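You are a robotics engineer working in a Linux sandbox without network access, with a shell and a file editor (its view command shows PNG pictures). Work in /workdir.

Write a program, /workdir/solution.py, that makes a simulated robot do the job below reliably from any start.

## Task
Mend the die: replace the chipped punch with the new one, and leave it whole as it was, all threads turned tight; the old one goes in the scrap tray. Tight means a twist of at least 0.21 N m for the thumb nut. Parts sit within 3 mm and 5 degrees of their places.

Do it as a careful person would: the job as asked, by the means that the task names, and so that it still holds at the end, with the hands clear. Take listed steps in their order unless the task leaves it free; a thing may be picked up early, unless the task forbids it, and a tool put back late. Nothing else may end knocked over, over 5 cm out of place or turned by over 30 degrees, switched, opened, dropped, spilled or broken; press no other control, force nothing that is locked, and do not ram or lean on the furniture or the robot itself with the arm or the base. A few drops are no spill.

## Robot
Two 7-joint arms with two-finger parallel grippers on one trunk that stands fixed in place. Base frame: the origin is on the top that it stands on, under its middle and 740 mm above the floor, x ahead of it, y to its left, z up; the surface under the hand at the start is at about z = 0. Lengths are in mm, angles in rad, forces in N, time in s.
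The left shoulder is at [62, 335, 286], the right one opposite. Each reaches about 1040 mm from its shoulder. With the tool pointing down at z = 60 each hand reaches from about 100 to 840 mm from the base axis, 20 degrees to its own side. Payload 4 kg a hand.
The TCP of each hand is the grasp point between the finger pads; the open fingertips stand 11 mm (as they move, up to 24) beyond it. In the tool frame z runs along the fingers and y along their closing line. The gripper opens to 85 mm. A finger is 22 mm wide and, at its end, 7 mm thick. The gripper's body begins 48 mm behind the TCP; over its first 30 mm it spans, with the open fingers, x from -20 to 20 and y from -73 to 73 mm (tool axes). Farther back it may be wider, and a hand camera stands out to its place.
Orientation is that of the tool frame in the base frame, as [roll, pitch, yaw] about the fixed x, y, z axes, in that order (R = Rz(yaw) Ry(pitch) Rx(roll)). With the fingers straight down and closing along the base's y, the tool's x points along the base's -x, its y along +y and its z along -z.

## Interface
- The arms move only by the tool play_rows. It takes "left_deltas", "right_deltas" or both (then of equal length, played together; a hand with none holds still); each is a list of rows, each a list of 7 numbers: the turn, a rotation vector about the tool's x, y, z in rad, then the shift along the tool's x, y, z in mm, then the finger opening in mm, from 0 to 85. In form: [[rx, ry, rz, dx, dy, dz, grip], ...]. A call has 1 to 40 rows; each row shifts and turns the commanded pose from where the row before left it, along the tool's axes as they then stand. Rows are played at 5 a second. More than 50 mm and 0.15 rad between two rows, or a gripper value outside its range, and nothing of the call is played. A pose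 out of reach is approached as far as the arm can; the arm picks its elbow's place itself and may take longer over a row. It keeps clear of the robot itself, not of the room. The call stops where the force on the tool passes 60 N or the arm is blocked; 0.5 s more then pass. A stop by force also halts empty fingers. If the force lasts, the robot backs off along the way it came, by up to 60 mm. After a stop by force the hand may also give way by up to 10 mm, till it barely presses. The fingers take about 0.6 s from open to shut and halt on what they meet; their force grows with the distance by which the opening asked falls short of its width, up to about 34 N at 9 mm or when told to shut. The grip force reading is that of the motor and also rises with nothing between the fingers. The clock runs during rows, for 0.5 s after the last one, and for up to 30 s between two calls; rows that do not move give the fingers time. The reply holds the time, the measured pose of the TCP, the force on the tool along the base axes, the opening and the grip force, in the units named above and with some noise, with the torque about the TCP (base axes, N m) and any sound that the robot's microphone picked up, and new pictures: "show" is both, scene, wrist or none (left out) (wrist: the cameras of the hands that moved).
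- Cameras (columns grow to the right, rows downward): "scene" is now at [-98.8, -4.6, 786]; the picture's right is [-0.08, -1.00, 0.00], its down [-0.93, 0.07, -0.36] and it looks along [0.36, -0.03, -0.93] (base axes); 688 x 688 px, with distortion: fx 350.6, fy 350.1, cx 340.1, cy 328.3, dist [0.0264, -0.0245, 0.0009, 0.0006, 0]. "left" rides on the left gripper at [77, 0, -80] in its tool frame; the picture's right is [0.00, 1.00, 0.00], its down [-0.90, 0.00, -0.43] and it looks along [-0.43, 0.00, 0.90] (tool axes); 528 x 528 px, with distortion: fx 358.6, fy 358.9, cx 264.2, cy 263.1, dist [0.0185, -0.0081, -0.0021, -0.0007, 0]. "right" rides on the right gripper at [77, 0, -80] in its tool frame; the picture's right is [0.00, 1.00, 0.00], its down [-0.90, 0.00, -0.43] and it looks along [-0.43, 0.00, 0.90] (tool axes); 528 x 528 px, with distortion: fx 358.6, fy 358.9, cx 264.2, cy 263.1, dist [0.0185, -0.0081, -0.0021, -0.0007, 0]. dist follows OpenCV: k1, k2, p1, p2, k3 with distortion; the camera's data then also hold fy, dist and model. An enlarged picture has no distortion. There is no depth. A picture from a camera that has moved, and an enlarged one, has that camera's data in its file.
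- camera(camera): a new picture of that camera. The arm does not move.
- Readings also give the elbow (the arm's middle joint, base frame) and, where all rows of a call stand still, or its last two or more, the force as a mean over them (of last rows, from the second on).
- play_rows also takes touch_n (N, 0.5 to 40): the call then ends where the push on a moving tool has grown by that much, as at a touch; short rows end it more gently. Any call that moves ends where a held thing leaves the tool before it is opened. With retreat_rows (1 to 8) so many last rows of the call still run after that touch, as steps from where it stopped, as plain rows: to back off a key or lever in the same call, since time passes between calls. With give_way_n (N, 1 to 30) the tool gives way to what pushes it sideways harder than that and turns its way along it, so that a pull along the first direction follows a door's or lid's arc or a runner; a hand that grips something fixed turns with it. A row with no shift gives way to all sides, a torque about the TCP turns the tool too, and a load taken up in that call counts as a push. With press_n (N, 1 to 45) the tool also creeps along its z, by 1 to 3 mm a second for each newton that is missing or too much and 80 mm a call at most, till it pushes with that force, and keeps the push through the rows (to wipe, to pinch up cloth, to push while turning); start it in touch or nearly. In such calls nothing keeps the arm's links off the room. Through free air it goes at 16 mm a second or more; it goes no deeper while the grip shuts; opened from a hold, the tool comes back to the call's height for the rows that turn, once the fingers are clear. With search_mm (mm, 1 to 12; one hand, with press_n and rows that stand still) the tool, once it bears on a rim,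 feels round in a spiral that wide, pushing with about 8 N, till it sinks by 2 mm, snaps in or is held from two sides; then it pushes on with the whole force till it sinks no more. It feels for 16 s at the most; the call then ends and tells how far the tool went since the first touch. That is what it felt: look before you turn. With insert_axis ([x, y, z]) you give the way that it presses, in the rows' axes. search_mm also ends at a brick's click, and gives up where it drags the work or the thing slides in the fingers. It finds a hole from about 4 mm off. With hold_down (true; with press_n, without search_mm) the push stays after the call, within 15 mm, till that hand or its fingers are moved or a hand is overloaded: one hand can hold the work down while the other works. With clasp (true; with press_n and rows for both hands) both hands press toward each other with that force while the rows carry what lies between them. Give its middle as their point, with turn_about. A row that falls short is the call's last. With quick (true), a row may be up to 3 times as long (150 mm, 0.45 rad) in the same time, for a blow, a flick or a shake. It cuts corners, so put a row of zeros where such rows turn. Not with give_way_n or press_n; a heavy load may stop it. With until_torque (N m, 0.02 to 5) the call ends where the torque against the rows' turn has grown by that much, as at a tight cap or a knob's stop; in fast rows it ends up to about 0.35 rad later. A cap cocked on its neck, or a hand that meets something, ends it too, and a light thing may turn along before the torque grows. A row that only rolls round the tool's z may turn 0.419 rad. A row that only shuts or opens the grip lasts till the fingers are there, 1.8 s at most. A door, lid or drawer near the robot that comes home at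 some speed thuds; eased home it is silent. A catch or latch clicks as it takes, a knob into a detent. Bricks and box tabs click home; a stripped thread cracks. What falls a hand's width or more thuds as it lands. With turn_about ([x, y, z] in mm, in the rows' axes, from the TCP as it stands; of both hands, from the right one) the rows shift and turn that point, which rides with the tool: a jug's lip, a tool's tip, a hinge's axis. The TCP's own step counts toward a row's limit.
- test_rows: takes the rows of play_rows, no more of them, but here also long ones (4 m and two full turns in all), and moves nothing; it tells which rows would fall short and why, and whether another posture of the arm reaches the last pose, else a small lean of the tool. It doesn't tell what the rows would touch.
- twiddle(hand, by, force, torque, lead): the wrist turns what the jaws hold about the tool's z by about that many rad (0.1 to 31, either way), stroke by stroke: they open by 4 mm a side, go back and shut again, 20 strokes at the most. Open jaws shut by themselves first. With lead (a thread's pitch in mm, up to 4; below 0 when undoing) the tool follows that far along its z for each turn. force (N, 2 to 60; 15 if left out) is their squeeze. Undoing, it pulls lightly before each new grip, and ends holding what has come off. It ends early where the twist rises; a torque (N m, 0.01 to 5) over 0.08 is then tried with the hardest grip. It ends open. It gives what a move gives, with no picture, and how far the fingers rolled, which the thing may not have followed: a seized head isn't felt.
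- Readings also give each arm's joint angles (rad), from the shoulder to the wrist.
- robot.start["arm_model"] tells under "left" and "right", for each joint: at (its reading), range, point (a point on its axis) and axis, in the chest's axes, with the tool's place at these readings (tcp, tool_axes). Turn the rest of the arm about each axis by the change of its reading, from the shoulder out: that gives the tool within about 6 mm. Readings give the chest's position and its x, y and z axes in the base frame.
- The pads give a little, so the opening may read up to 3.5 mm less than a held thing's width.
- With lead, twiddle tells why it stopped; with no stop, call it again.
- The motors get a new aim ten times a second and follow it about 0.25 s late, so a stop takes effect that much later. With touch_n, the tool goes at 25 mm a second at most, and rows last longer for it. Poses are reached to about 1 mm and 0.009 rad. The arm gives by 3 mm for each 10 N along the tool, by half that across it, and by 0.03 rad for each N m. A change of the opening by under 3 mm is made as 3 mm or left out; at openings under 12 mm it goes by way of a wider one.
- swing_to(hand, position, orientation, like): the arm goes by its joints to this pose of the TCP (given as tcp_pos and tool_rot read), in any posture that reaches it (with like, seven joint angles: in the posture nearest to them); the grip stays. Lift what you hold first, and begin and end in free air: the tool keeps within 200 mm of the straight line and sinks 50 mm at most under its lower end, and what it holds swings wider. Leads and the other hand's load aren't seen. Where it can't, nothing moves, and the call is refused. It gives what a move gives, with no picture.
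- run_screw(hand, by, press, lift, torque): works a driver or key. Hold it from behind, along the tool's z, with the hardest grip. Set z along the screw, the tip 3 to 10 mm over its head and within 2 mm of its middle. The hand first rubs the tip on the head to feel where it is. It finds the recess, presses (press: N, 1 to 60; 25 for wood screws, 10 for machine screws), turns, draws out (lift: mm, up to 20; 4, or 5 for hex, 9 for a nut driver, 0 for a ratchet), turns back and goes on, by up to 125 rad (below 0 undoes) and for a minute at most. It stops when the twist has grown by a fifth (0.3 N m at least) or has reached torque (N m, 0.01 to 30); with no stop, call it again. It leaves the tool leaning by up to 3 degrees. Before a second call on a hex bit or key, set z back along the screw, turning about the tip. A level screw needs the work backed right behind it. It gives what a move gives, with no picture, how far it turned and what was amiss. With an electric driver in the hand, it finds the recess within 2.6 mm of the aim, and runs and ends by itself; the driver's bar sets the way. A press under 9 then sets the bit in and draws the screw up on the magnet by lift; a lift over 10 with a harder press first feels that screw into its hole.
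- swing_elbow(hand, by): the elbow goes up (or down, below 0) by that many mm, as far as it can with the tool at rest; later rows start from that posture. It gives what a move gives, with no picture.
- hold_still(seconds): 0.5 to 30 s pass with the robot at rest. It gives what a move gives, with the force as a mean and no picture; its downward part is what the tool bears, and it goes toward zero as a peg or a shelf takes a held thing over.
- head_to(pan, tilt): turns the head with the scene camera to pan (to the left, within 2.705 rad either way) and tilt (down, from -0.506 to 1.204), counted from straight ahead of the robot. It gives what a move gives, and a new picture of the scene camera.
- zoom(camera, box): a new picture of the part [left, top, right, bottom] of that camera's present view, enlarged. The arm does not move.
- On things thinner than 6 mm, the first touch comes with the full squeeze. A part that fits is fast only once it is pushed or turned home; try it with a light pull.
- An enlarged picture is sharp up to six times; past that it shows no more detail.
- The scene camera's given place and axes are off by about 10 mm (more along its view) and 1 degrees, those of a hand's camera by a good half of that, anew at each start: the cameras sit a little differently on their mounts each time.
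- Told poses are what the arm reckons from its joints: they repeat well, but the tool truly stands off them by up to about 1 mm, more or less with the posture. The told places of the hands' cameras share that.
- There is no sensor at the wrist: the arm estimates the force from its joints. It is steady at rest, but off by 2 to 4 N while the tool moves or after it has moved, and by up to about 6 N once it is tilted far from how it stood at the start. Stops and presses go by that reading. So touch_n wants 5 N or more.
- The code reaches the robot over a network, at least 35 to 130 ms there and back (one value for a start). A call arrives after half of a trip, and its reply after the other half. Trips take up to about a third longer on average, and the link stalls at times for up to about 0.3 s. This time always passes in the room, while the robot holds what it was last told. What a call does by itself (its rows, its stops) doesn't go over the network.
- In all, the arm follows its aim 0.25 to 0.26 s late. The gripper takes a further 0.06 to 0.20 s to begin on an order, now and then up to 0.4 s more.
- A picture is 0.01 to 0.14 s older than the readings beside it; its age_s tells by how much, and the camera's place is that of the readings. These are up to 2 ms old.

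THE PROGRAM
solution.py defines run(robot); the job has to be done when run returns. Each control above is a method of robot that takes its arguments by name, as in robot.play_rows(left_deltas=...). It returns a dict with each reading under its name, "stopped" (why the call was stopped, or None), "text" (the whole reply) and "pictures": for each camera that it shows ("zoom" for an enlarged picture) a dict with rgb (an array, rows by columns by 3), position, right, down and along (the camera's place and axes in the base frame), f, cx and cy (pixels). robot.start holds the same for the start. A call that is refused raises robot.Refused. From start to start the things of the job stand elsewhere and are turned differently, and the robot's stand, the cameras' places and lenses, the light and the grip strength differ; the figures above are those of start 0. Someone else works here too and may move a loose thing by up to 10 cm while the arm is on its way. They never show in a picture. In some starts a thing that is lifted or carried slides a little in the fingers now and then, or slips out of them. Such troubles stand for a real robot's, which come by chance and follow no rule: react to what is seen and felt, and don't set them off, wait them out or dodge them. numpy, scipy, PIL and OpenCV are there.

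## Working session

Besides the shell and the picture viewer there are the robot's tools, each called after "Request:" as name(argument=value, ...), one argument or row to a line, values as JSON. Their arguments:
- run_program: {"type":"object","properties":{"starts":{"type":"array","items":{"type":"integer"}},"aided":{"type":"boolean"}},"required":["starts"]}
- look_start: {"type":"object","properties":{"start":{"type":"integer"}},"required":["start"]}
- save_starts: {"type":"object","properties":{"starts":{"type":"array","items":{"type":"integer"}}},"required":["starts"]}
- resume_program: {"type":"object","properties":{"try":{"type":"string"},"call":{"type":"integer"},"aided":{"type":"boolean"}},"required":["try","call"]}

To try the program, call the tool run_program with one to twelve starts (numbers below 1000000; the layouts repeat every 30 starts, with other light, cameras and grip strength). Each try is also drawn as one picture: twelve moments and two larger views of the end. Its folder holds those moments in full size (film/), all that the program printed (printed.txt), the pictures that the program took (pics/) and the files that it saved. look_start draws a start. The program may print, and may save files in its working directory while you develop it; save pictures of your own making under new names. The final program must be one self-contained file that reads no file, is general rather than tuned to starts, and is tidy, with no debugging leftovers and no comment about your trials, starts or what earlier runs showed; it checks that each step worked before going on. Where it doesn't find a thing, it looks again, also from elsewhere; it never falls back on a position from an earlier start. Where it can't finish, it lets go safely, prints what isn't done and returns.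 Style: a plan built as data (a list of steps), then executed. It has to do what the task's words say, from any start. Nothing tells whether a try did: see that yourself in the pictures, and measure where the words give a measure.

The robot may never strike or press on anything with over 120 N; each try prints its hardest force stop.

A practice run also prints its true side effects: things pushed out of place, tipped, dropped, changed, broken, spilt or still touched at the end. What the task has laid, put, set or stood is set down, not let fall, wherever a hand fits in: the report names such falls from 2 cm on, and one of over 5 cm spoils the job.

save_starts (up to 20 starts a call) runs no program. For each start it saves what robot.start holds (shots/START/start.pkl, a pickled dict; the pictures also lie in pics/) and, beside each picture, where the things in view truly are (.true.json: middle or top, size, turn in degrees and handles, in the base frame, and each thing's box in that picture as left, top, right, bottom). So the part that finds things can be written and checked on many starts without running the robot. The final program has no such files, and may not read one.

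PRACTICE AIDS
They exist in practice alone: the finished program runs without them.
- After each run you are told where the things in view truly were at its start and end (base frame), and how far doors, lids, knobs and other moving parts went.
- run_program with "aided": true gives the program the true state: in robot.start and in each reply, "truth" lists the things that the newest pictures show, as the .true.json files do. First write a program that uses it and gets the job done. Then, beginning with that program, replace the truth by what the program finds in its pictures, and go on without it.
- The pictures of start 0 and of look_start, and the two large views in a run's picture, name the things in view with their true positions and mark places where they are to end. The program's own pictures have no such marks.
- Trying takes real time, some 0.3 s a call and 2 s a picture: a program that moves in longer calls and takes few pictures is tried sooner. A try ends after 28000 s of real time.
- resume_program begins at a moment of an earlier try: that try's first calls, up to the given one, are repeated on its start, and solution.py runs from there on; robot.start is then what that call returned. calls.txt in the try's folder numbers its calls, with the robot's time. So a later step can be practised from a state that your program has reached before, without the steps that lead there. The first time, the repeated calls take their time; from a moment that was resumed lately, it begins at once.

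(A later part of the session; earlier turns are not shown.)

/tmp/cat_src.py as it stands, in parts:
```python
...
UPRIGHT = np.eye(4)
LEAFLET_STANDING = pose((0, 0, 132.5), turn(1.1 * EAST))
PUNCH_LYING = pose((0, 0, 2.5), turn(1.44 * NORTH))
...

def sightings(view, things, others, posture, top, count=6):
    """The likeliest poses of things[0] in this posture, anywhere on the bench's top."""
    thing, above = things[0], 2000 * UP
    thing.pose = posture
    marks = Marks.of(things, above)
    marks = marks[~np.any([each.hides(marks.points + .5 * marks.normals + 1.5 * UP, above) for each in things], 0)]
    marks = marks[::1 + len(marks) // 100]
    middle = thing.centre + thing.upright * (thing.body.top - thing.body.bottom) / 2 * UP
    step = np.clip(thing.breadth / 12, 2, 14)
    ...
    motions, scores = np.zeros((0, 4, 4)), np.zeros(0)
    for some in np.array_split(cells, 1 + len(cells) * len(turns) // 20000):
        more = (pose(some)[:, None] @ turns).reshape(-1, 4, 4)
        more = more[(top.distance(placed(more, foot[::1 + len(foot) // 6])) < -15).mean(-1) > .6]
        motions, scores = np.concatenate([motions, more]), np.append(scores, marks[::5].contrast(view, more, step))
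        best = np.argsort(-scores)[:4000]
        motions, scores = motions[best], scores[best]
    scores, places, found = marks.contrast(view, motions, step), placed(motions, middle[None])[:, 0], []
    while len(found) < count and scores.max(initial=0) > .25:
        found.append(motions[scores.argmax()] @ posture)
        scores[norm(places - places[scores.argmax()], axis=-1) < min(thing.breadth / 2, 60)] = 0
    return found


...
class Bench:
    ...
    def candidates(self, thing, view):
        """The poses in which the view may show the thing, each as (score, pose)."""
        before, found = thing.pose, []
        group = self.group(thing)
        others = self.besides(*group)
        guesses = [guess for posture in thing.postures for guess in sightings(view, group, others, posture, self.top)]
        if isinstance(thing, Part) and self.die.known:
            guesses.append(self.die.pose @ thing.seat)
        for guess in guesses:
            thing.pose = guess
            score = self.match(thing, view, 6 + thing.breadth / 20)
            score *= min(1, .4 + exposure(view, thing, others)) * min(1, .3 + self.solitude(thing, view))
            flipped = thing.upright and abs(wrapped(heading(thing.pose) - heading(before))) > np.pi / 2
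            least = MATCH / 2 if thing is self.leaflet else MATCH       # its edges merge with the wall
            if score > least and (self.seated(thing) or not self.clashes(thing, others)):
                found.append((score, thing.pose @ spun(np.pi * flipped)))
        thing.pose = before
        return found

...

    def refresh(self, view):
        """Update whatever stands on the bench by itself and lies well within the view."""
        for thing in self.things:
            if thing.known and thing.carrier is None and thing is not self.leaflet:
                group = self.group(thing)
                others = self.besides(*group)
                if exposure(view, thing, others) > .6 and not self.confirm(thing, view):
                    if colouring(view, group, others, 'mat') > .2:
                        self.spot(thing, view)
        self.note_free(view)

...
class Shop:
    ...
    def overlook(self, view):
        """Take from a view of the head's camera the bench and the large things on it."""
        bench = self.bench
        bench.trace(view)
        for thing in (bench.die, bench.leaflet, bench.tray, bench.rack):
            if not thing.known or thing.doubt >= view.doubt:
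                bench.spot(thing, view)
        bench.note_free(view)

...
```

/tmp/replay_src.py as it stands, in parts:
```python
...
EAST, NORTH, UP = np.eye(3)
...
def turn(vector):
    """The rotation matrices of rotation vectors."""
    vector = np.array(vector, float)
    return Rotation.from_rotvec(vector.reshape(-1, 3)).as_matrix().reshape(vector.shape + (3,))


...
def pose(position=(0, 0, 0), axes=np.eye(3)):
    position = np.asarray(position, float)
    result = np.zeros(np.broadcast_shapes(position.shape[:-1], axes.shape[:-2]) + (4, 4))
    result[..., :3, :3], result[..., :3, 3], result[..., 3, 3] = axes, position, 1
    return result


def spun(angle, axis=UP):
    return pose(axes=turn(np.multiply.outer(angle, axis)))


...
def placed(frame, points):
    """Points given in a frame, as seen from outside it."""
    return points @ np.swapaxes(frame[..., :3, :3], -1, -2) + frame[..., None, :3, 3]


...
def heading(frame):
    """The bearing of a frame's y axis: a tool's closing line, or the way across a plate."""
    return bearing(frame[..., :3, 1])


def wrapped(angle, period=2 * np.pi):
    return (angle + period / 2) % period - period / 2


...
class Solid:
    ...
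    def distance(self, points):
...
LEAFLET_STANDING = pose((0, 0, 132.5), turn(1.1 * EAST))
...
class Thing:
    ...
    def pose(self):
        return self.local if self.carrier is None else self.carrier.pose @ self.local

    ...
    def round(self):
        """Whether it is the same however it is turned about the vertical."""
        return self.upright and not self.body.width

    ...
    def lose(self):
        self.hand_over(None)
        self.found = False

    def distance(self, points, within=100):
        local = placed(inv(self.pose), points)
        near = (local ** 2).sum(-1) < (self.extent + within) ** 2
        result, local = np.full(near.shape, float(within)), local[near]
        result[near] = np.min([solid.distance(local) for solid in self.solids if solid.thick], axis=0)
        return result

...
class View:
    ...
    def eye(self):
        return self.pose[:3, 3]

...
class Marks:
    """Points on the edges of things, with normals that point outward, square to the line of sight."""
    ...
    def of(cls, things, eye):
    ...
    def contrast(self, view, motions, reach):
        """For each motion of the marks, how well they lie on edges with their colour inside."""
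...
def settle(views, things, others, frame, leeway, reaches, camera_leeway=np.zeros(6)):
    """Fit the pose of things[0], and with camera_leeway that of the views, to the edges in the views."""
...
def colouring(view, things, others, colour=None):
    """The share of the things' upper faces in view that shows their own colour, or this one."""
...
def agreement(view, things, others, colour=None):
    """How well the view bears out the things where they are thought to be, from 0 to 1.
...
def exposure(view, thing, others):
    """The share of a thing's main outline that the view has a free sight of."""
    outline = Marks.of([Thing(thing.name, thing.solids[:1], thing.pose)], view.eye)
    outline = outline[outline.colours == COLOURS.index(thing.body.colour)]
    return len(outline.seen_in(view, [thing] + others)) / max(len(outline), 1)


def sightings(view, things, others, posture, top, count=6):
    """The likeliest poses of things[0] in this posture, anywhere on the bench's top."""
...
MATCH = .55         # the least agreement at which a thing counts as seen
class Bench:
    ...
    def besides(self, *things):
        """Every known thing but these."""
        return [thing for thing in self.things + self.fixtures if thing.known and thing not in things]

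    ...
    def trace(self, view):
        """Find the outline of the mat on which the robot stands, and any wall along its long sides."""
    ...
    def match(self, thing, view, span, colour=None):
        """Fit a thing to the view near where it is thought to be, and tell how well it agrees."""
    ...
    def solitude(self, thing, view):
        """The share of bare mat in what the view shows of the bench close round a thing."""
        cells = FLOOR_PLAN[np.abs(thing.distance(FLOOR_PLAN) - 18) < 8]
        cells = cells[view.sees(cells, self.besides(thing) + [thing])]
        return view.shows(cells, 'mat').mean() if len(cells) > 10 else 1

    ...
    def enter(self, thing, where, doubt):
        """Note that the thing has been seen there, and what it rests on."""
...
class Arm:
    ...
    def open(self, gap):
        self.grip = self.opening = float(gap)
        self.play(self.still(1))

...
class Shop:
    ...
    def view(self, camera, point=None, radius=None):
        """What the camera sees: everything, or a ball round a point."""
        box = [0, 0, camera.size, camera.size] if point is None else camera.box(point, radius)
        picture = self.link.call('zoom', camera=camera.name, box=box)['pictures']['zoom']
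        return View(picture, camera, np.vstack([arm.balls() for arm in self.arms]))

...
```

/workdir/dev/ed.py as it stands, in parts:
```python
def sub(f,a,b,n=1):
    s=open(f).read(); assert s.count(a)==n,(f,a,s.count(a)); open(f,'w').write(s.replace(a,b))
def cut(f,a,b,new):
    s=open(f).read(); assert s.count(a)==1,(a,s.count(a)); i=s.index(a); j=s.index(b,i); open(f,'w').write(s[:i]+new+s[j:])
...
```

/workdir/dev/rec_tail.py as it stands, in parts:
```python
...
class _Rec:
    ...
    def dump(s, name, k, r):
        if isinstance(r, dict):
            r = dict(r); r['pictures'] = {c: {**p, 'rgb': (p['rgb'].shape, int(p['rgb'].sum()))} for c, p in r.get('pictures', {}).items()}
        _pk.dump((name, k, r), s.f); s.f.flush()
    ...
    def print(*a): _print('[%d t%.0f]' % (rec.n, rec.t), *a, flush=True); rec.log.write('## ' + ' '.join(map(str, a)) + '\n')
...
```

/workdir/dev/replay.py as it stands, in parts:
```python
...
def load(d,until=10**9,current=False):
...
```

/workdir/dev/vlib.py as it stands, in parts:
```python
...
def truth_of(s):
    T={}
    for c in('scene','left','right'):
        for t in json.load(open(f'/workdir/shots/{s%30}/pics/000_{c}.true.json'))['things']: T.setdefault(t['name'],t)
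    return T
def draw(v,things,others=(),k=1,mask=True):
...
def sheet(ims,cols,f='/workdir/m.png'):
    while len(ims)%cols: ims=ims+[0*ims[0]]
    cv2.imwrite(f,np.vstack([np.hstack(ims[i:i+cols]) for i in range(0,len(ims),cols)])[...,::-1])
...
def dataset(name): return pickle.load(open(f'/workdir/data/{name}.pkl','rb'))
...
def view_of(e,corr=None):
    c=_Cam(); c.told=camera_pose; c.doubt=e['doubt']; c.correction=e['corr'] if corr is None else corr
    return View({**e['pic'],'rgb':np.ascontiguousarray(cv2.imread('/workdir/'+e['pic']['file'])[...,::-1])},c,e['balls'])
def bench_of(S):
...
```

```bash
cd /workdir; cat dev/vlib.py | cut -c1-240; cat dev/ed.py
```

```text
import os,sys,pickle,time,json,glob,linecache,numpy as np,cv2
src=''.join(open(f).read() for f in sorted(glob.glob('/workdir/src/[a-z]_*.py')))
open('/tmp/cat_src.py','w').write(src)
exec(compile(src,'/tmp/cat_src.py','exec'))
np.set_printoptions(precision=2,suppress=True,linewidth=200)
def undist(p):
    if 'dist' not in p: return p
    K=np.array([[p['f'],0,p['cx']],[0,p['fy'],p['cy']],[0,0,1]]); K2=K.copy(); K2[1,1]=p['f']
    q={k:v for k,v in p.items() if k not in('dist','fy')}; q['rgb']=cv2.undistort(p['rgb'],K,np.array(p['dist']),None,K2); return q
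def start_of(s): return pickle.load(open(f'/workdir/shots/{s%30}/start.pkl','rb'))
def truth_of(s):
    T={}
    for c in('scene','left','right'):
        for t in json.load(open(f'/workdir/shots/{s%30}/pics/000_{c}.true.json'))['things']: T.setdefault(t['name'],t)
    return T
def draw(v,things,others=(),k=1,mask=True):
    im=np.ascontiguousarray(cv2.resize(v.rgb,None,fx=k,fy=k,interpolation=cv2.INTER_CUBIC).clip(0,255).astype(np.uint8))
    if mask:
        c=cv2.resize(v.clear.astype(np.uint8),None,fx=k,fy=k,interpolation=cv2.INTER_NEAREST)
        im[cv2.morphologyEx(c,cv2.MORPH_GRADIENT,np.ones((2,2)))>0]=(0,255,255)
    things=list(things)
    if things:
      m=Marks.of(things,v.eye).seen_in(v,things+list(others))
      if len(m):
        miss,cl=m.offsets(v,1.5); sl=max(.6,v.pixel_size(m.points.mean(0)))
        for p,e,c in zip(v.project(m.points),miss,cl):
            cv2.circle(im,tuple(np.int32(((p+.5)*k-.5)*16)),16,(255,0,255) if abs(e)<sl and c>.2 else (255,255,255),-1,cv2.LINE_AA,4)
    return im
def sheet(ims,cols,f='/workdir/m.png'):
    while len(ims)%cols: ims=ims+[0*ims[0]]
    cv2.imwrite(f,np.vstack([np.hstack(ims[i:i+cols]) for i in range(0,len(ims),cols)])[...,::-1])
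def flat(x,y,yaw=0,z=0): return pose((x,y,z),turn(yaw*UP))
def show(T): return '%7.2f %7.2f %6.2f yaw %7.2f tilt %.2f'%(*T[:3,3],np.degrees(heading(T)-np.pi/2),np.degrees(np.arccos(min(1,T[2,2]))))
def dataset(name): return pickle.load(open(f'/workdir/data/{name}.pkl','rb'))
class _Cam: pass
def view_of(e,corr=None):
    c=_Cam(); c.told=camera_pose; c.doubt=e['doubt']; c.correction=e['corr'] if corr is None else corr
    return View({**e['pic'],'rgb':np.ascontiguousarray(cv2.imread('/workdir/'+e['pic']['file'])[...,::-1])},c,e['balls'])
def bench_of(S):
    b=Bench(S['columns'])
    for t in b.things:
        s=S['things'][t.name]; t.carrier=None; t.local=s['pose'].copy(); t.found=s['known']; t.doubt=s['doubt']
    for t in b.things:
        c=S['things'][t.name]['carrier']
        if c in('left','right'):
            h=_Cam(); h.known=True; h.pose=np.eye(4); h.name=c; t.hand_over(h)
        elif c: t.hand_over(b[c]); t.found=True
    if S['top']: b.top=Thing('mat',(Solid(*S['top'][:2],-400,400),),S['top'][2])
    return b
def sub(f,a,b,n=1):
    s=open(f).read(); assert s.count(a)==n,(f,a,s.count(a)); open(f,'w').write(s.replace(a,b))
def cut(f,a,b,new):
    s=open(f).read(); assert s.count(a)==1,(a,s.count(a)); i=s.index(a); j=s.index(b,i); open(f,'w').write(s[:i]+new+s[j:])
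Z,V,B,A,S,J=['/workdir/src/'+x+'.py' for x in('a_base','b_vision','c_bench','d_arm','e_shop','f_job')]
```

```bash
cd /workdir; export OMP_NUM_THREADS=1 OPENBLAS_NUM_THREADS=1; ls data | wc -l; (ls -d runs/020_* | xargs -P2 -n1 python3 dev/harvest.py) 2>&1 | tail -13
```

```text
55
runs/020_start120 140
runs/020_start122 180
runs/020_start126 144
runs/020_start127 177
runs/020_start131 151
runs/020_start133 139
runs/020_start138 142
runs/020_start139 163
runs/020_start141 149
runs/020_start143 52
runs/020_start145 155
runs/020_start164 167
```

```bash
cd /workdir; export OMP_NUM_THREADS=1 OPENBLAS_NUM_THREADS=1
cat > dev/t11.py <<'E'
"""leaflet: what each run believed, against the layout's leaflet"""
exec(open('/workdir/dev/vlib.py').read())
LAY=pickle.load(open('/workdir/dev/layouts.pkl','rb'))
for f in sorted(glob.glob('data/0*.pkl'),key=lambda f:int(f[:-4].split('start')[1])%30):
    run=os.path.basename(f)[:-4]; L=LAY[int(run.split('start')[1])%30]; out=[]
    if run<'016': continue
    for e in dataset(run):
        if e['cam']=='scene' and e['fn'].split('<')[0] in('look_round','survey','take_stock') and e['pic']['f']<400:
            s=e['after']['things']['leaflet']
            out.append('%3.0f/%3.0f'%(norm((s['pose']-L['leaflet'])[:2,3]),abs(np.degrees(wrapped(heading(s['pose'])-heading(L['leaflet']))))) if s['known'] else '  none ')
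    print('%2d'%(int(run.split('start')[1])%30),run[:3],run[9:],' '.join(out[:4]),end=' | ' )
E
python3 dev/t11.py | sed 's/ | /\n/g' | paste - - - | cut -c1-200
```

```text
 0 019 90  19/  2  19/  2   6/  2	 0 018 60  27/  2  35/  2  18/  2	 0 020 120  30/  2  30/  2  17/  2
 1 019 91   9/  1   9/  1  11/  1	 2 019 92  24/  1  24/  1  14/  2	 2 020 122  15/  0  13/  2   6/  3
 3 018 63  18/  3  23/  1   9/  0	 3 016 33  19/  2  19/  4   7/  2	 3 019 93   6/  1   6/  1  10/  1
 5 016 35  42/  2  47/  1  21/  2	 6 016 36  20/  0  15/  1   9/  0	 6 020 126  29/  2  29/  2  15/  2
 7 016 37  17/  2  17/  2  12/  2	 7 019 97  26/  1  26/  1  13/  1	 7 020 127  14/  4  19/  1   8/  2
 8 016 38  23/  2  23/  2  13/  2	 9 016 39  17/  0  17/  0   9/  0   9/  0	10 017 40   6/  2   6/  0   4/  0   4/  0
10 018 70  17/  0  17/  0   4/  0	11 020 131  16/  0  16/  0  25/  2	11 018 71  30/  2  30/  2  27/  2
11 019 101  24/  3  29/  1  25/  2  25/  3	11 017 41  29/  1  23/  0  25/  1  21/  0	12 016 42  24/  2  24/  2  22/  1
13 020 133  18/  3  19/  2  10/  2	13 019 103  40/  0  40/  0  20/  0	13 018 73 110/163 100/159  18/  1
14 016 44  14/  2  14/  2  15/  2  15/  2	14 019 134  15/  2  15/  2  16/  0	14 017 74  17/  1  17/  1  17/  1  17/  1
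14 018 104  18/  3  18/  3  13/  0  13/  0	14 020 164  11/  3   9/  2   6/  1	15 018 75  40/  0  41/  0  18/  1
15 017 45  31/  4  30/  4  26/  0  26/  0	16 018 76   5/  0   4/  1   5/  0	17 017 47  19/  0  31/  2  21/  0
18 016 48  19/  2  18/  2   7/  1   7/  1	18 019 108  89/148  16/  1  11/  2	18 020 138   5/  2   5/  2  16/  1
18 018 78  11/  1   9/  0  21/  1	19 016 49  18/  0  23/  4  22/  3	19 020 139  32/  1  32/  1  15/  2
20 018 80  20/  0  20/  0  11/  0	20 017 50  12/  0  12/  0  11/  0  11/  0	21 019 111  27/  2  27/  2   7/  2
21 020 141  13/  0  13/  0  11/  0	21 018 81  12/  4  11/  0  10/  4	22 018 82  32/  2  32/  2  21/  2
23 019 113 409/  4 109/ 33  26/  1	23 020 143  49/ 10 130/133 128/128 129/128	24 017 54  20/  0  20/  0  21/  0
25 016 55 189/ 41  12/  2  17/  2	25 019 115  15/  3  15/  3  22/  1	25 020 145 153/151  22/  2  79/  9
26 016 56  11/  3  11/  3  32/  3	27 017 57   8/  0   8/  0  10/  0	28 017 58  12/  1  13/  1   8/  1
29 017 59  22/  0  22/  0  14/  0		
```

```bash
cd /workdir; export OMP_NUM_THREADS=1 OPENBLAS_NUM_THREADS=1
cat > dev/t12.py <<'E'
exec(open('/workdir/dev/vlib.py').read())
LAY=pickle.load(open('/workdir/dev/layouts.pkl','rb')); ims=[]
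for run,k in(('020_start143',1),('020_start145',2),('018_start73',1),('019_start113',0),('019_start108',0),('016_start55',0)):
    L=LAY[int(run.split('start')[1])%30]
    e=[e for e in dataset(run) if e['cam']=='scene' and e['fn'].split('<')[0] in('look_round','survey','take_stock') and e['pic']['f']<400][k]
    b=bench_of(e['after']); v=view_of(e); t=b.leaflet; o=b.besides(t)
    G=sightings(v,[t],o,t.postures[0],b.top); im=None
    def con(P):
        t.pose=P; m=Marks.of([t],2000*UP); return m.contrast(v,np.eye(4)[None],14)[0]
    print(run,'guesses',[(int(norm((g-L['leaflet'])[:2,3])),round(con(g),2)) for g in G])
    t.pose=L['leaflet']; s=b.match(t,v,21); print('   true: score %.2f contrast %.2f'%(s,con(t.pose)),'exposure %.2f solitude %.2f'%(exposure(v,t,o),b.solitude(t,v)),'foot',b.top.distance(placed(t.pose,np.array([[-200,-148,0],[200,-148,0.]]))))
    ims.append(cv2.resize(draw(v,[t],o)[300:,150:],(538,388)))
sheet(ims,3)
E
python3 dev/t12.py
```

```text
020_start143 guesses [(33, np.float64(1.45)), (434, np.float64(1.17)), (131, np.float64(1.1)), (55, np.float64(1.14)), (193, np.float64(1.03)), (508, np.float64(1.07))]
   true: score 0.22 contrast 1.28 exposure 0.63 solitude 0.97 foot [-178.09 -316.41]
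020_start145 guesses [(17, np.float64(1.55)), (86, np.float64(1.11)), (79, np.float64(1.07)), (72, np.float64(1.02)), (59, np.float64(1.06)), (188, np.float64(1.01))]
   true: score 0.28 contrast 1.52 exposure 0.62 solitude 0.99 foot [-209.63 -312.51]
018_start73 guesses [(23, np.float64(1.59)), (459, np.float64(1.12)), (101, np.float64(1.12)), (511, np.float64(1.1)), (152, np.float64(0.97)), (201, np.float64(0.98))]
   true: score 0.57 contrast 1.45 exposure 0.84 solitude 0.88 foot [-186.36 -274.71]
019_start113 guesses [(5, np.float64(1.41)), (408, np.float64(1.26)), (337, np.float64(1.08)), (76, np.float64(1.04)), (168, np.float64(1.0)), (312, np.float64(1.0))]
   true: score 0.22 contrast 1.33 exposure 0.61 solitude 0.92 foot [-181.62 -316.58]
019_start108 guesses [(16, np.float64(1.65)), (85, np.float64(1.25)), (413, np.float64(1.26)), (85, np.float64(1.1)), (67, np.float64(1.12)), (189, np.float64(1.07))]
   true: score 0.74 contrast 1.48 exposure 0.82 solitude 0.54 foot [-252.03 -243.46]
016_start55 guesses [(17, np.float64(1.66)), (71, np.float64(1.12)), (86, np.float64(1.12)), (59, np.float64(1.11)), (188, np.float64(1.02)), (79, np.float64(1.01))]
   true: score 0.45 contrast 0.90 exposure 0.82 solitude 0.95 foot [-203.07 -319.93]
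```

View /workdir/m.png

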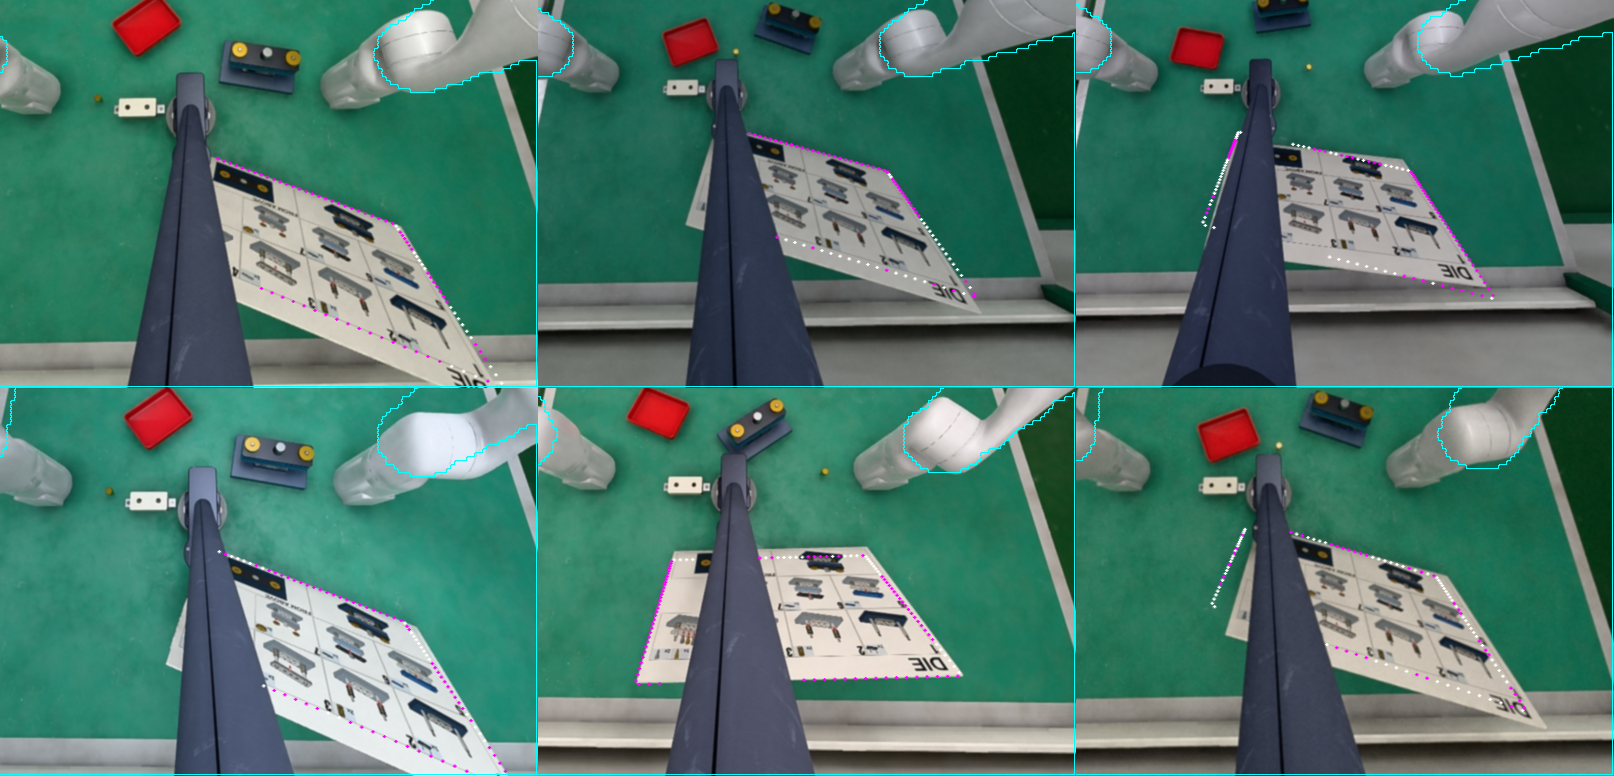

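```bash
cd /workdir; export OMP_NUM_THREADS=1 OPENBLAS_NUM_THREADS=1
cat > dev/t13.py <<'E'
exec(open('/workdir/dev/vlib.py').read())
LAY=pickle.load(open('/workdir/dev/layouts.pkl','rb'))
print([truth_of(s).get('leaflet') for s in (0,7)])
V_=[]
for f in sorted(glob.glob('data/0*.pkl')):
    run=os.path.basename(f)[:-4]; s=int(run.split('start')[1])%30
    if run<'018': continue
    E=[e for e in dataset(run) if e['cam']=='scene' and e['fn'].split('<')[0]=='take_stock' and e['pic']['f']<400]
    if not E: continue
    e=E[0]; b=bench_of(e['after']); v=view_of(e); t=b.leaflet; o=b.besides(t)
    t.pose=sightings(v,[t],o,t.postures[0],b.top)[0]
    fr=lambda:pose(t.centre,spun(heading(t.pose)-np.pi/2)[:3,:3])
    for _ in range(2): settle([v],[t],o,fr(),[20,20,8,.15,0,.1],(25,16,10,6,4,3))
    print(s,run,'tilt %.3f z %.1f score %.2f'%(np.arccos(t.pose[2,2]),t.pose[2,3],agreement(v,[t],o)),end=' | ')
E
python3 dev/t13.py | sed 's/ | /\n/g' | sort -n | paste - - | cut -c1-600
```

```text
0 018_start60 tilt 1.040 z 149.9 score 1.00	0 019_start90 tilt 0.996 z 113.7 score 0.96
0 020_start120 tilt 1.230 z 130.2 score 0.82	[{'name': 'leaflet', 'centre': [510.0, -52.0, 133.0], 'size': [420.0, 193.0, 265.0], 'yaw': -104.0, 'tilt': 0, 'foot_top_z': [0.0, 265.0], 'box': [254, 120, 447, 269]}, {'name': 'leaflet', 'centre': [508.0, -89.0, 133.0], 'size': [420.0, 193.0, 265.0], 'yaw': -62.0, 'tilt': 0, 'foot_top_z': [0.0, 265.0], 'box': [53, 162, 255, 384]}]
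1 019_start91 tilt 1.165 z 127.6 score 0.51	2 019_start92 tilt 1.015 z 146.3 score 0.97
2 020_start122 tilt 1.020 z 130.7 score 1.00	3 018_start63 tilt 1.012 z 137.7 score 0.97
3 019_start93 tilt 1.025 z 156.3 score 1.00	6 020_start126 tilt 0.989 z 122.7 score 0.88
7 019_start97 tilt 1.039 z 124.0 score 0.91	7 020_start127 tilt 1.021 z 129.9 score 0.97
10 018_start70 tilt 1.017 z 143.1 score 0.82	11 018_start71 tilt 1.026 z 133.2 score 0.97
11 019_start101 tilt 1.029 z 128.7 score 1.00	11 020_start131 tilt 1.022 z 147.7 score 1.00
13 018_start73 tilt 1.045 z 124.9 score 0.96	13 019_start103 tilt 1.053 z 138.1 score 1.00
13 020_start133 tilt 1.042 z 137.9 score 0.96	14 018_start104 tilt 1.039 z 147.1 score 1.00
14 019_start134 tilt 1.055 z 144.1 score 0.91	14 020_start164 tilt 1.044 z 131.2 score 1.00
15 018_start75 tilt 1.049 z 146.9 score 1.00	16 018_start76 tilt 1.046 z 156.6 score 0.97
18 018_start78 tilt 1.051 z 135.6 score 1.00	18 019_start108 tilt 1.033 z 137.9 score 0.95
18 020_start138 tilt 1.040 z 138.1 score 1.00	19 020_start139 tilt 1.035 z 120.0 score 0.89
20 018_start80 tilt 1.025 z 136.2 score 0.99	21 018_start81 tilt 1.020 z 140.6 score 1.00
21 019_start111 tilt 1.046 z 130.6 score 1.00	21 020_start141 tilt 1.034 z 126.5 score 1.00
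22 018_start82 tilt 1.042 z 142.8 score 0.93	23 019_start113 tilt 1.107 z 137.1 score 0.82
23 020_start143 tilt 1.095 z 129.0 score 0.24	25 019_start115 tilt 1.029 z 131.6 score 1.00
25 020_start145 tilt 1.046 z 142.7 score 0.47	
```

```bash
cd /workdir; export OMP_NUM_THREADS=1 OPENBLAS_NUM_THREADS=1
python3 - <<'E'
exec(open('dev/ed.py').read())
sub(Z,"turn(1.1 * EAST))","turn(1.037 * EAST))")
import pickle,numpy as np
from scipy.spatial.transform import Rotation as R
L=pickle.load(open('dev/layouts.pkl','rb'))
for k in (L if isinstance(L,dict) else range(len(L))):
    P=L[k]['leaflet']; a=np.arccos(P[2,2]); P[:3,:3]=P[:3,:3]@R.from_rotvec([1.037-a,0,0]).as_matrix()
pickle.dump(L,open('dev/layouts.pkl','wb'))
E
cat > dev/t14.py <<'E'
exec(open('/workdir/dev/vlib.py').read())
import multiprocessing as mp
LAY=pickle.load(open('/workdir/dev/layouts.pkl','rb'))
def one(f):
    run=os.path.basename(f)[:-4]; s=int(run.split('start')[1])%30; out=[]
    for k,e in enumerate([e for e in dataset(run) if e['cam']=='scene' and e['fn'].split('<')[0] in('look_round','survey','take_stock') and e['pic']['f']<400][:3]):
        b=bench_of(e['after']); v=view_of(e); t=b.leaflet; o=b.besides(t); r=[]
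        for g in sightings(v,[t],o,t.postures[0],b.top):
            t.pose=g; sc=b.match(t,v,6+t.breadth/20); sc*=min(1,.4+exposure(v,t,o))*min(1,.3+b.solitude(t,v))
            ok=norm((t.pose-LAY[s]['leaflet'])[:2,3])<55 and abs(wrapped(heading(t.pose)-heading(LAY[s]['leaflet'])))<.12
            r.append((ok,sc,colouring(v,[t],o,'mat')))
        out.append((s,run,k,r[0][0],max([x[1] for x in r if x[0]],default=0),max([x[1] for x in r if not x[0]],default=0),max([x[1] for x in r if not x[0] and x[2]<.08],default=0),max([x[2] for x in r if x[0]],default=0)))
    return out
R=sum(mp.Pool(2).map(one,[f for f in sorted(glob.glob('data/0*.pkl')) if f>'data/016'],1),[])
A=np.array([r[3:] for r in R],float); print(len(A),'first ok',A[:,0].mean()); print('true',np.percentile(A[:,1],[0,2,10,50]),'false',np.percentile(A[:,2],[50,90,98,100]),'false nomat',np.percentile(A[:,3],[50,90,98,100]),'mat on true',np.percentile(A[:,4],[50,98,100]))
for r in R:
    if r[4]<.58 or not r[3] or r[5]>r[4]-.1: print(r[:4],np.round(r[4:],2))
E
time python3 dev/t14.py | cut -c1-200 | head -60
```

```text
174 first ok 0.9885057471264368
true [0.27 0.33 0.49 0.75] false [0.39 0.52 0.71 0.78] false nomat [0.2  0.47 0.71 0.78] mat on true [0.   0.04 0.25]
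(5, '016_start35', 0, np.False_) [0.56 0.44 0.   0.  ]
(5, '016_start35', 1, np.True_) [0.58 0.46 0.   0.  ]
(5, '016_start35', 2, np.False_) [0.47 0.38 0.   0.  ]
(18, '016_start48', 0, np.True_) [0.35 0.6  0.   0.  ]
(18, '016_start48', 1, np.True_) [0.32 0.56 0.31 0.  ]
(18, '016_start48', 2, np.True_) [0.34 0.39 0.3  0.  ]
(25, '016_start55', 0, np.True_) [0.46 0.35 0.25 0.  ]
(25, '016_start55', 1, np.True_) [0.48 0.41 0.24 0.  ]
(26, '016_start56', 0, np.True_) [0.55 0.3  0.26 0.  ]
(26, '016_start56', 1, np.True_) [0.52 0.29 0.   0.  ]
(29, '017_start59', 0, np.True_) [0.57 0.39 0.39 0.  ]
(29, '017_start59', 1, np.True_) [0.48 0.37 0.   0.  ]
(29, '017_start59', 2, np.True_) [0.57 0.32 0.   0.  ]
(14, '017_start74', 2, np.True_) [0.52 0.39 0.   0.  ]
(14, '018_start104', 0, np.True_) [0.3  0.39 0.   0.  ]
(10, '018_start70', 2, np.True_) [0.55 0.25 0.25 0.  ]
(13, '018_start73', 0, np.True_) [0.73 0.65 0.65 0.  ]
(13, '018_start73', 1, np.True_) [0.6  0.68 0.68 0.  ]
(13, '019_start103', 0, np.True_) [0.73 0.78 0.78 0.  ]
(13, '019_start103', 1, np.True_) [0.73 0.74 0.74 0.  ]
(23, '019_start113', 0, np.True_) [0.28 0.37 0.31 0.04]
(23, '019_start113', 1, np.True_) [0.27 0.41 0.   0.04]
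(23, '019_start113', 2, np.True_) [0.45 0.43 0.43 0.04]
(25, '019_start115', 0, np.True_) [0.45 0.26 0.14 0.  ]
(25, '019_start115', 1, np.True_) [0.45 0.27 0.   0.  ]
(0, '019_start90', 0, np.True_) [0.53 0.37 0.   0.  ]
(0, '019_start90', 1, np.True_) [0.5  0.28 0.   0.  ]
(0, '019_start90', 2, np.True_) [0.48 0.29 0.   0.  ]
(2, '020_start122', 2, np.True_) [0.45 0.49 0.   0.  ]
(6, '020_start126', 2, np.True_) [0.53 0.44 0.   0.  ]
(13, '020_start133', 0, np.True_) [0.84 0.76 0.76 0.04]
(23, '020_start143', 1, np.True_) [0.35 0.42 0.4  0.  ]
(23, '020_start143', 2, np.True_) [0.4  0.31 0.24 0.  ]
(25, '020_start145', 0, np.True_) [0.51 0.32 0.21 0.  ]
(25, '020_start145', 1, np.True_) [0.51 0.39 0.31 0.  ]
(25, '020_start145', 2, np.True_) [0.47 0.3  0.3  0.  ]
real	1m26.409s
user	2m50.335s
sys	0m0.279s
```

```bash
cd /workdir; export OMP_NUM_THREADS=1 OPENBLAS_NUM_THREADS=1
python3 - <<'E'
exec(open('dev/ed.py').read())
sub(V,"def sightings(view, things, others, posture, top, count=6):","def sightings(view, things, others, posture, top, count=6, least=.25):")
sub(V,"scores.max(initial=0) > .25:","scores.max(initial=0) > least:")
sub(B,"""            least = MATCH / 2 if thing is self.leaflet else MATCH       # its edges merge with the wall
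            if score > least and""","""            if score > MATCH and""")
sub(B,'''    def refresh(self, view):''','''    def spot_leaflet(self, view):
        """Find the leaflet by its outline as a whole, since its print is full of finer edges."""
        leaflet, before, others = self.leaflet, self.leaflet.pose, self.besides(self.leaflet)
        found = sightings(view, [leaflet], others, LEAFLET_STANDING, self.top, count=1, least=1.1)
        leaflet.pose = before
        if found:
            self.enter(leaflet, found[0], view.doubt)
            settle([view], [leaflet], others, pose(leaflet.centre), [8, 8, 0, 0, 0, .04], (14, 10, 7))

    def refresh(self, view):''')
sub(S,"""        for thing in (bench.die, bench.leaflet, bench.tray, bench.rack):
            if not thing.known or thing.doubt >= view.doubt:
""","""        bench.spot_leaflet(view)
        for thing in (bench.die, bench.tray, bench.rack):
            if not thing.known or thing.doubt >= view.doubt:
""")
E
cat > dev/t14.py <<'E'
exec(open('/workdir/dev/vlib.py').read())
import multiprocessing as mp
LAY=pickle.load(open('/workdir/dev/layouts.pkl','rb'))
def one(f):
    run=os.path.basename(f)[:-4]; s=int(run.split('start')[1])%30; out=[]
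    for k,e in enumerate([e for e in dataset(run) if e['cam']=='scene' and e['fn'].split('<')[0] in('look_round','survey','take_stock') and e['pic']['f']<400][:3]):
        b=bench_of(e['before'] if k else e['after']); v=view_of(e); t=b.leaflet; t.lose()
        if not k:
            for x in b.things[:4]: x.lose()
        b.trace(v); o=b.besides(t); G=sightings(v,[t],o,t.postures[0],b.top,count=2); c=[]
        for g in G: t.pose=g; c.append(Marks.of([t],2000*UP).contrast(v,np.eye(4)[None],14)[0])
        b.spot_leaflet(v); tr=[x for x in e['truth'] if x['name']=='leaflet'] if e['truth'] else []
        ref=(np.array(tr[0]['centre'][:2])+0*t.pose[:2,3]) if tr else LAY[s]['leaflet'][:2,3]
        out.append((s,run,k,t.known,*c,norm(t.pose[:2,3]-LAY[s]['leaflet'][:2,3]),abs(np.degrees(wrapped(heading(t.pose)-heading(LAY[s]['leaflet'])))),norm(t.pose[:2,3]-ref) if tr else np.nan,abs(wrapped(np.degrees(heading(t.pose))-90-tr[0]['yaw'],360)) if tr else np.nan))
    return out
R=sum(mp.Pool(2).map(one,[f for f in sorted(glob.glob('data/0*.pkl')) if f>'data/016'],1),[])
for k in range(3):
    A=np.array([r[3:] for r in R if r[2]==k],float); print(k,len(A),'known',A[:,0].mean(),'first',np.percentile(A[:,1],[0,5,50]),'second',np.percentile(A[:,2],[50,95,100]),'err',np.percentile(A[:,3],[50,95,100]),np.percentile(A[:,4],[50,95,100]),'truth',np.nanpercentile(A[:,5],[0,50,100]),np.nanpercentile(A[:,6],[50,100]))
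for r in R:
    if not r[3] or r[6]>45 or r[7]>5 or r[5]>r[4]-.12: print(r[:4],np.round(r[4:],2))
E
time python3 dev/t14.py | cut -c1-260 | head -40
```

```text
0 58 known 1.0 first [1.23 1.33 1.57] second [1.17 1.29 1.33] err [ 19.65  36.   548.27] [  1.18   4.15 158.25] truth [  4.2   22.15 590.71] [  0.65 158.35]
1 58 known 1.0 first [1.36 1.44 1.57] second [1.18 1.29 1.33] err [19.68 35.44 47.49] [1.15 4.83 5.77] truth [ 4.39 23.95 43.4 ] [0.7  4.98]
2 58 known 1.0 first [1.41 1.45 1.56] second [1.18 1.33 1.39] err [ 15.33  29.81 573.91] [  1.16   4.1  163.54] truth [ 7.87 18.35 26.94] [0.66 4.24]
(5, '016_start35', 0, True) [  1.23   1.25 548.27 158.25 590.71 158.35]
(5, '016_start35', 2, True) [  1.42   1.38 573.91 163.54    nan    nan]
(13, '019_start103', 0, True) [ 1.55  1.08 47.48  0.14   nan   nan]
(13, '019_start103', 1, True) [ 1.54  1.09 47.49  0.15   nan   nan]
(23, '019_start113', 0, True) [1.42 1.28 3.41 5.11  nan  nan]
(23, '019_start113', 1, True) [1.42 1.28 3.9  5.2   nan  nan]
(0, '020_start120', 1, True) [ 1.44  1.04 39.05  5.77   nan   nan]
(23, '020_start143', 0, True) [ 1.51  1.24 28.33  5.46   nan   nan]
(23, '020_start143', 1, True) [ 1.51  1.24 28.43  5.69   nan   nan]
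(23, '020_start143', 2, True) [ 1.5   1.19 27.03  5.14   nan   nan]
real	0m38.761s
user	1m15.287s
sys	0m0.313s
```

```bash
cd /workdir; export OMP_NUM_THREADS=1 OPENBLAS_NUM_THREADS=1
python3 - <<'E'
exec(open('dev/ed.py').read())
cut(B,'''    def spot_leaflet(self, view):''','''    def refresh(self, view):''','''    def spot_leaflet(self, view):
        """Find the leaflet by its outline as a whole, since its print is full of finer edges."""
        leaflet, before, others = self.leaflet, self.leaflet.pose, self.besides(self.leaflet)
        for where in sightings(view, [leaflet], others, LEAFLET_STANDING, self.top, least=1.1):
            leaflet.pose = where
            settle([view], [leaflet], others, pose(leaflet.centre), [8, 8, 0, 0, 0, .04], (14, 10, 7))
            if colouring(view, [leaflet], others, 'mat') < .1:
                return self.enter(leaflet, leaflet.pose, view.doubt)
        leaflet.pose = before

''')
E
time python3 dev/t14.py | cut -c1-260 | head -40
python3 - <<'E'
exec(open('/workdir/dev/vlib.py').read())
ims=[]
for run,k in(('016_start35',0),('016_start35',2),('020_start143',2),('020_start120',1),('019_start103',1),('020_start145',2)):
    e=[e for e in dataset(run) if e['cam']=='scene' and e['fn'].split('<')[0] in('look_round','survey','take_stock') and e['pic']['f']<400][k]
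    b=bench_of(e['after']); v=view_of(e); t=b.leaflet; t.lose(); b.spot_leaflet(v)
    ims.append(cv2.resize(draw(v,[t],b.besides(t)),(480,480)))
sheet(ims,3)
E
```

```text
0 58 known 1.0 first [1.23 1.33 1.57] second [1.17 1.29 1.33] err [19.65 36.   47.48] [1.15 3.93 5.46] truth [ 4.2  20.42 45.25] [0.62 2.  ]
1 58 known 1.0 first [1.36 1.44 1.57] second [1.18 1.29 1.33] err [19.68 35.44 47.49] [1.15 4.83 5.77] truth [ 4.39 23.95 43.4 ] [0.7  4.98]
2 58 known 1.0 first [1.41 1.45 1.56] second [1.18 1.33 1.39] err [15.33 29.08 36.25] [1.16 3.94 5.14] truth [ 7.87 18.35 26.94] [0.66 4.24]
(5, '016_start35', 0, True) [ 1.23  1.25 43.67  0.63 13.96  0.53]
(5, '016_start35', 2, True) [ 1.42  1.38 20.21  2.04   nan   nan]
(13, '019_start103', 0, True) [ 1.55  1.08 47.48  0.14   nan   nan]
(13, '019_start103', 1, True) [ 1.54  1.09 47.49  0.15   nan   nan]
(23, '019_start113', 0, True) [1.42 1.28 3.41 5.11  nan  nan]
(23, '019_start113', 1, True) [1.42 1.28 3.9  5.2   nan  nan]
(0, '020_start120', 1, True) [ 1.44  1.04 39.05  5.77   nan   nan]
(23, '020_start143', 0, True) [ 1.51  1.24 28.33  5.46   nan   nan]
(23, '020_start143', 1, True) [ 1.51  1.24 28.43  5.69   nan   nan]
(23, '020_start143', 2, True) [ 1.5   1.19 27.03  5.14   nan   nan]
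real	0m37.827s
user	1m13.733s
sys	0m0.191s
```

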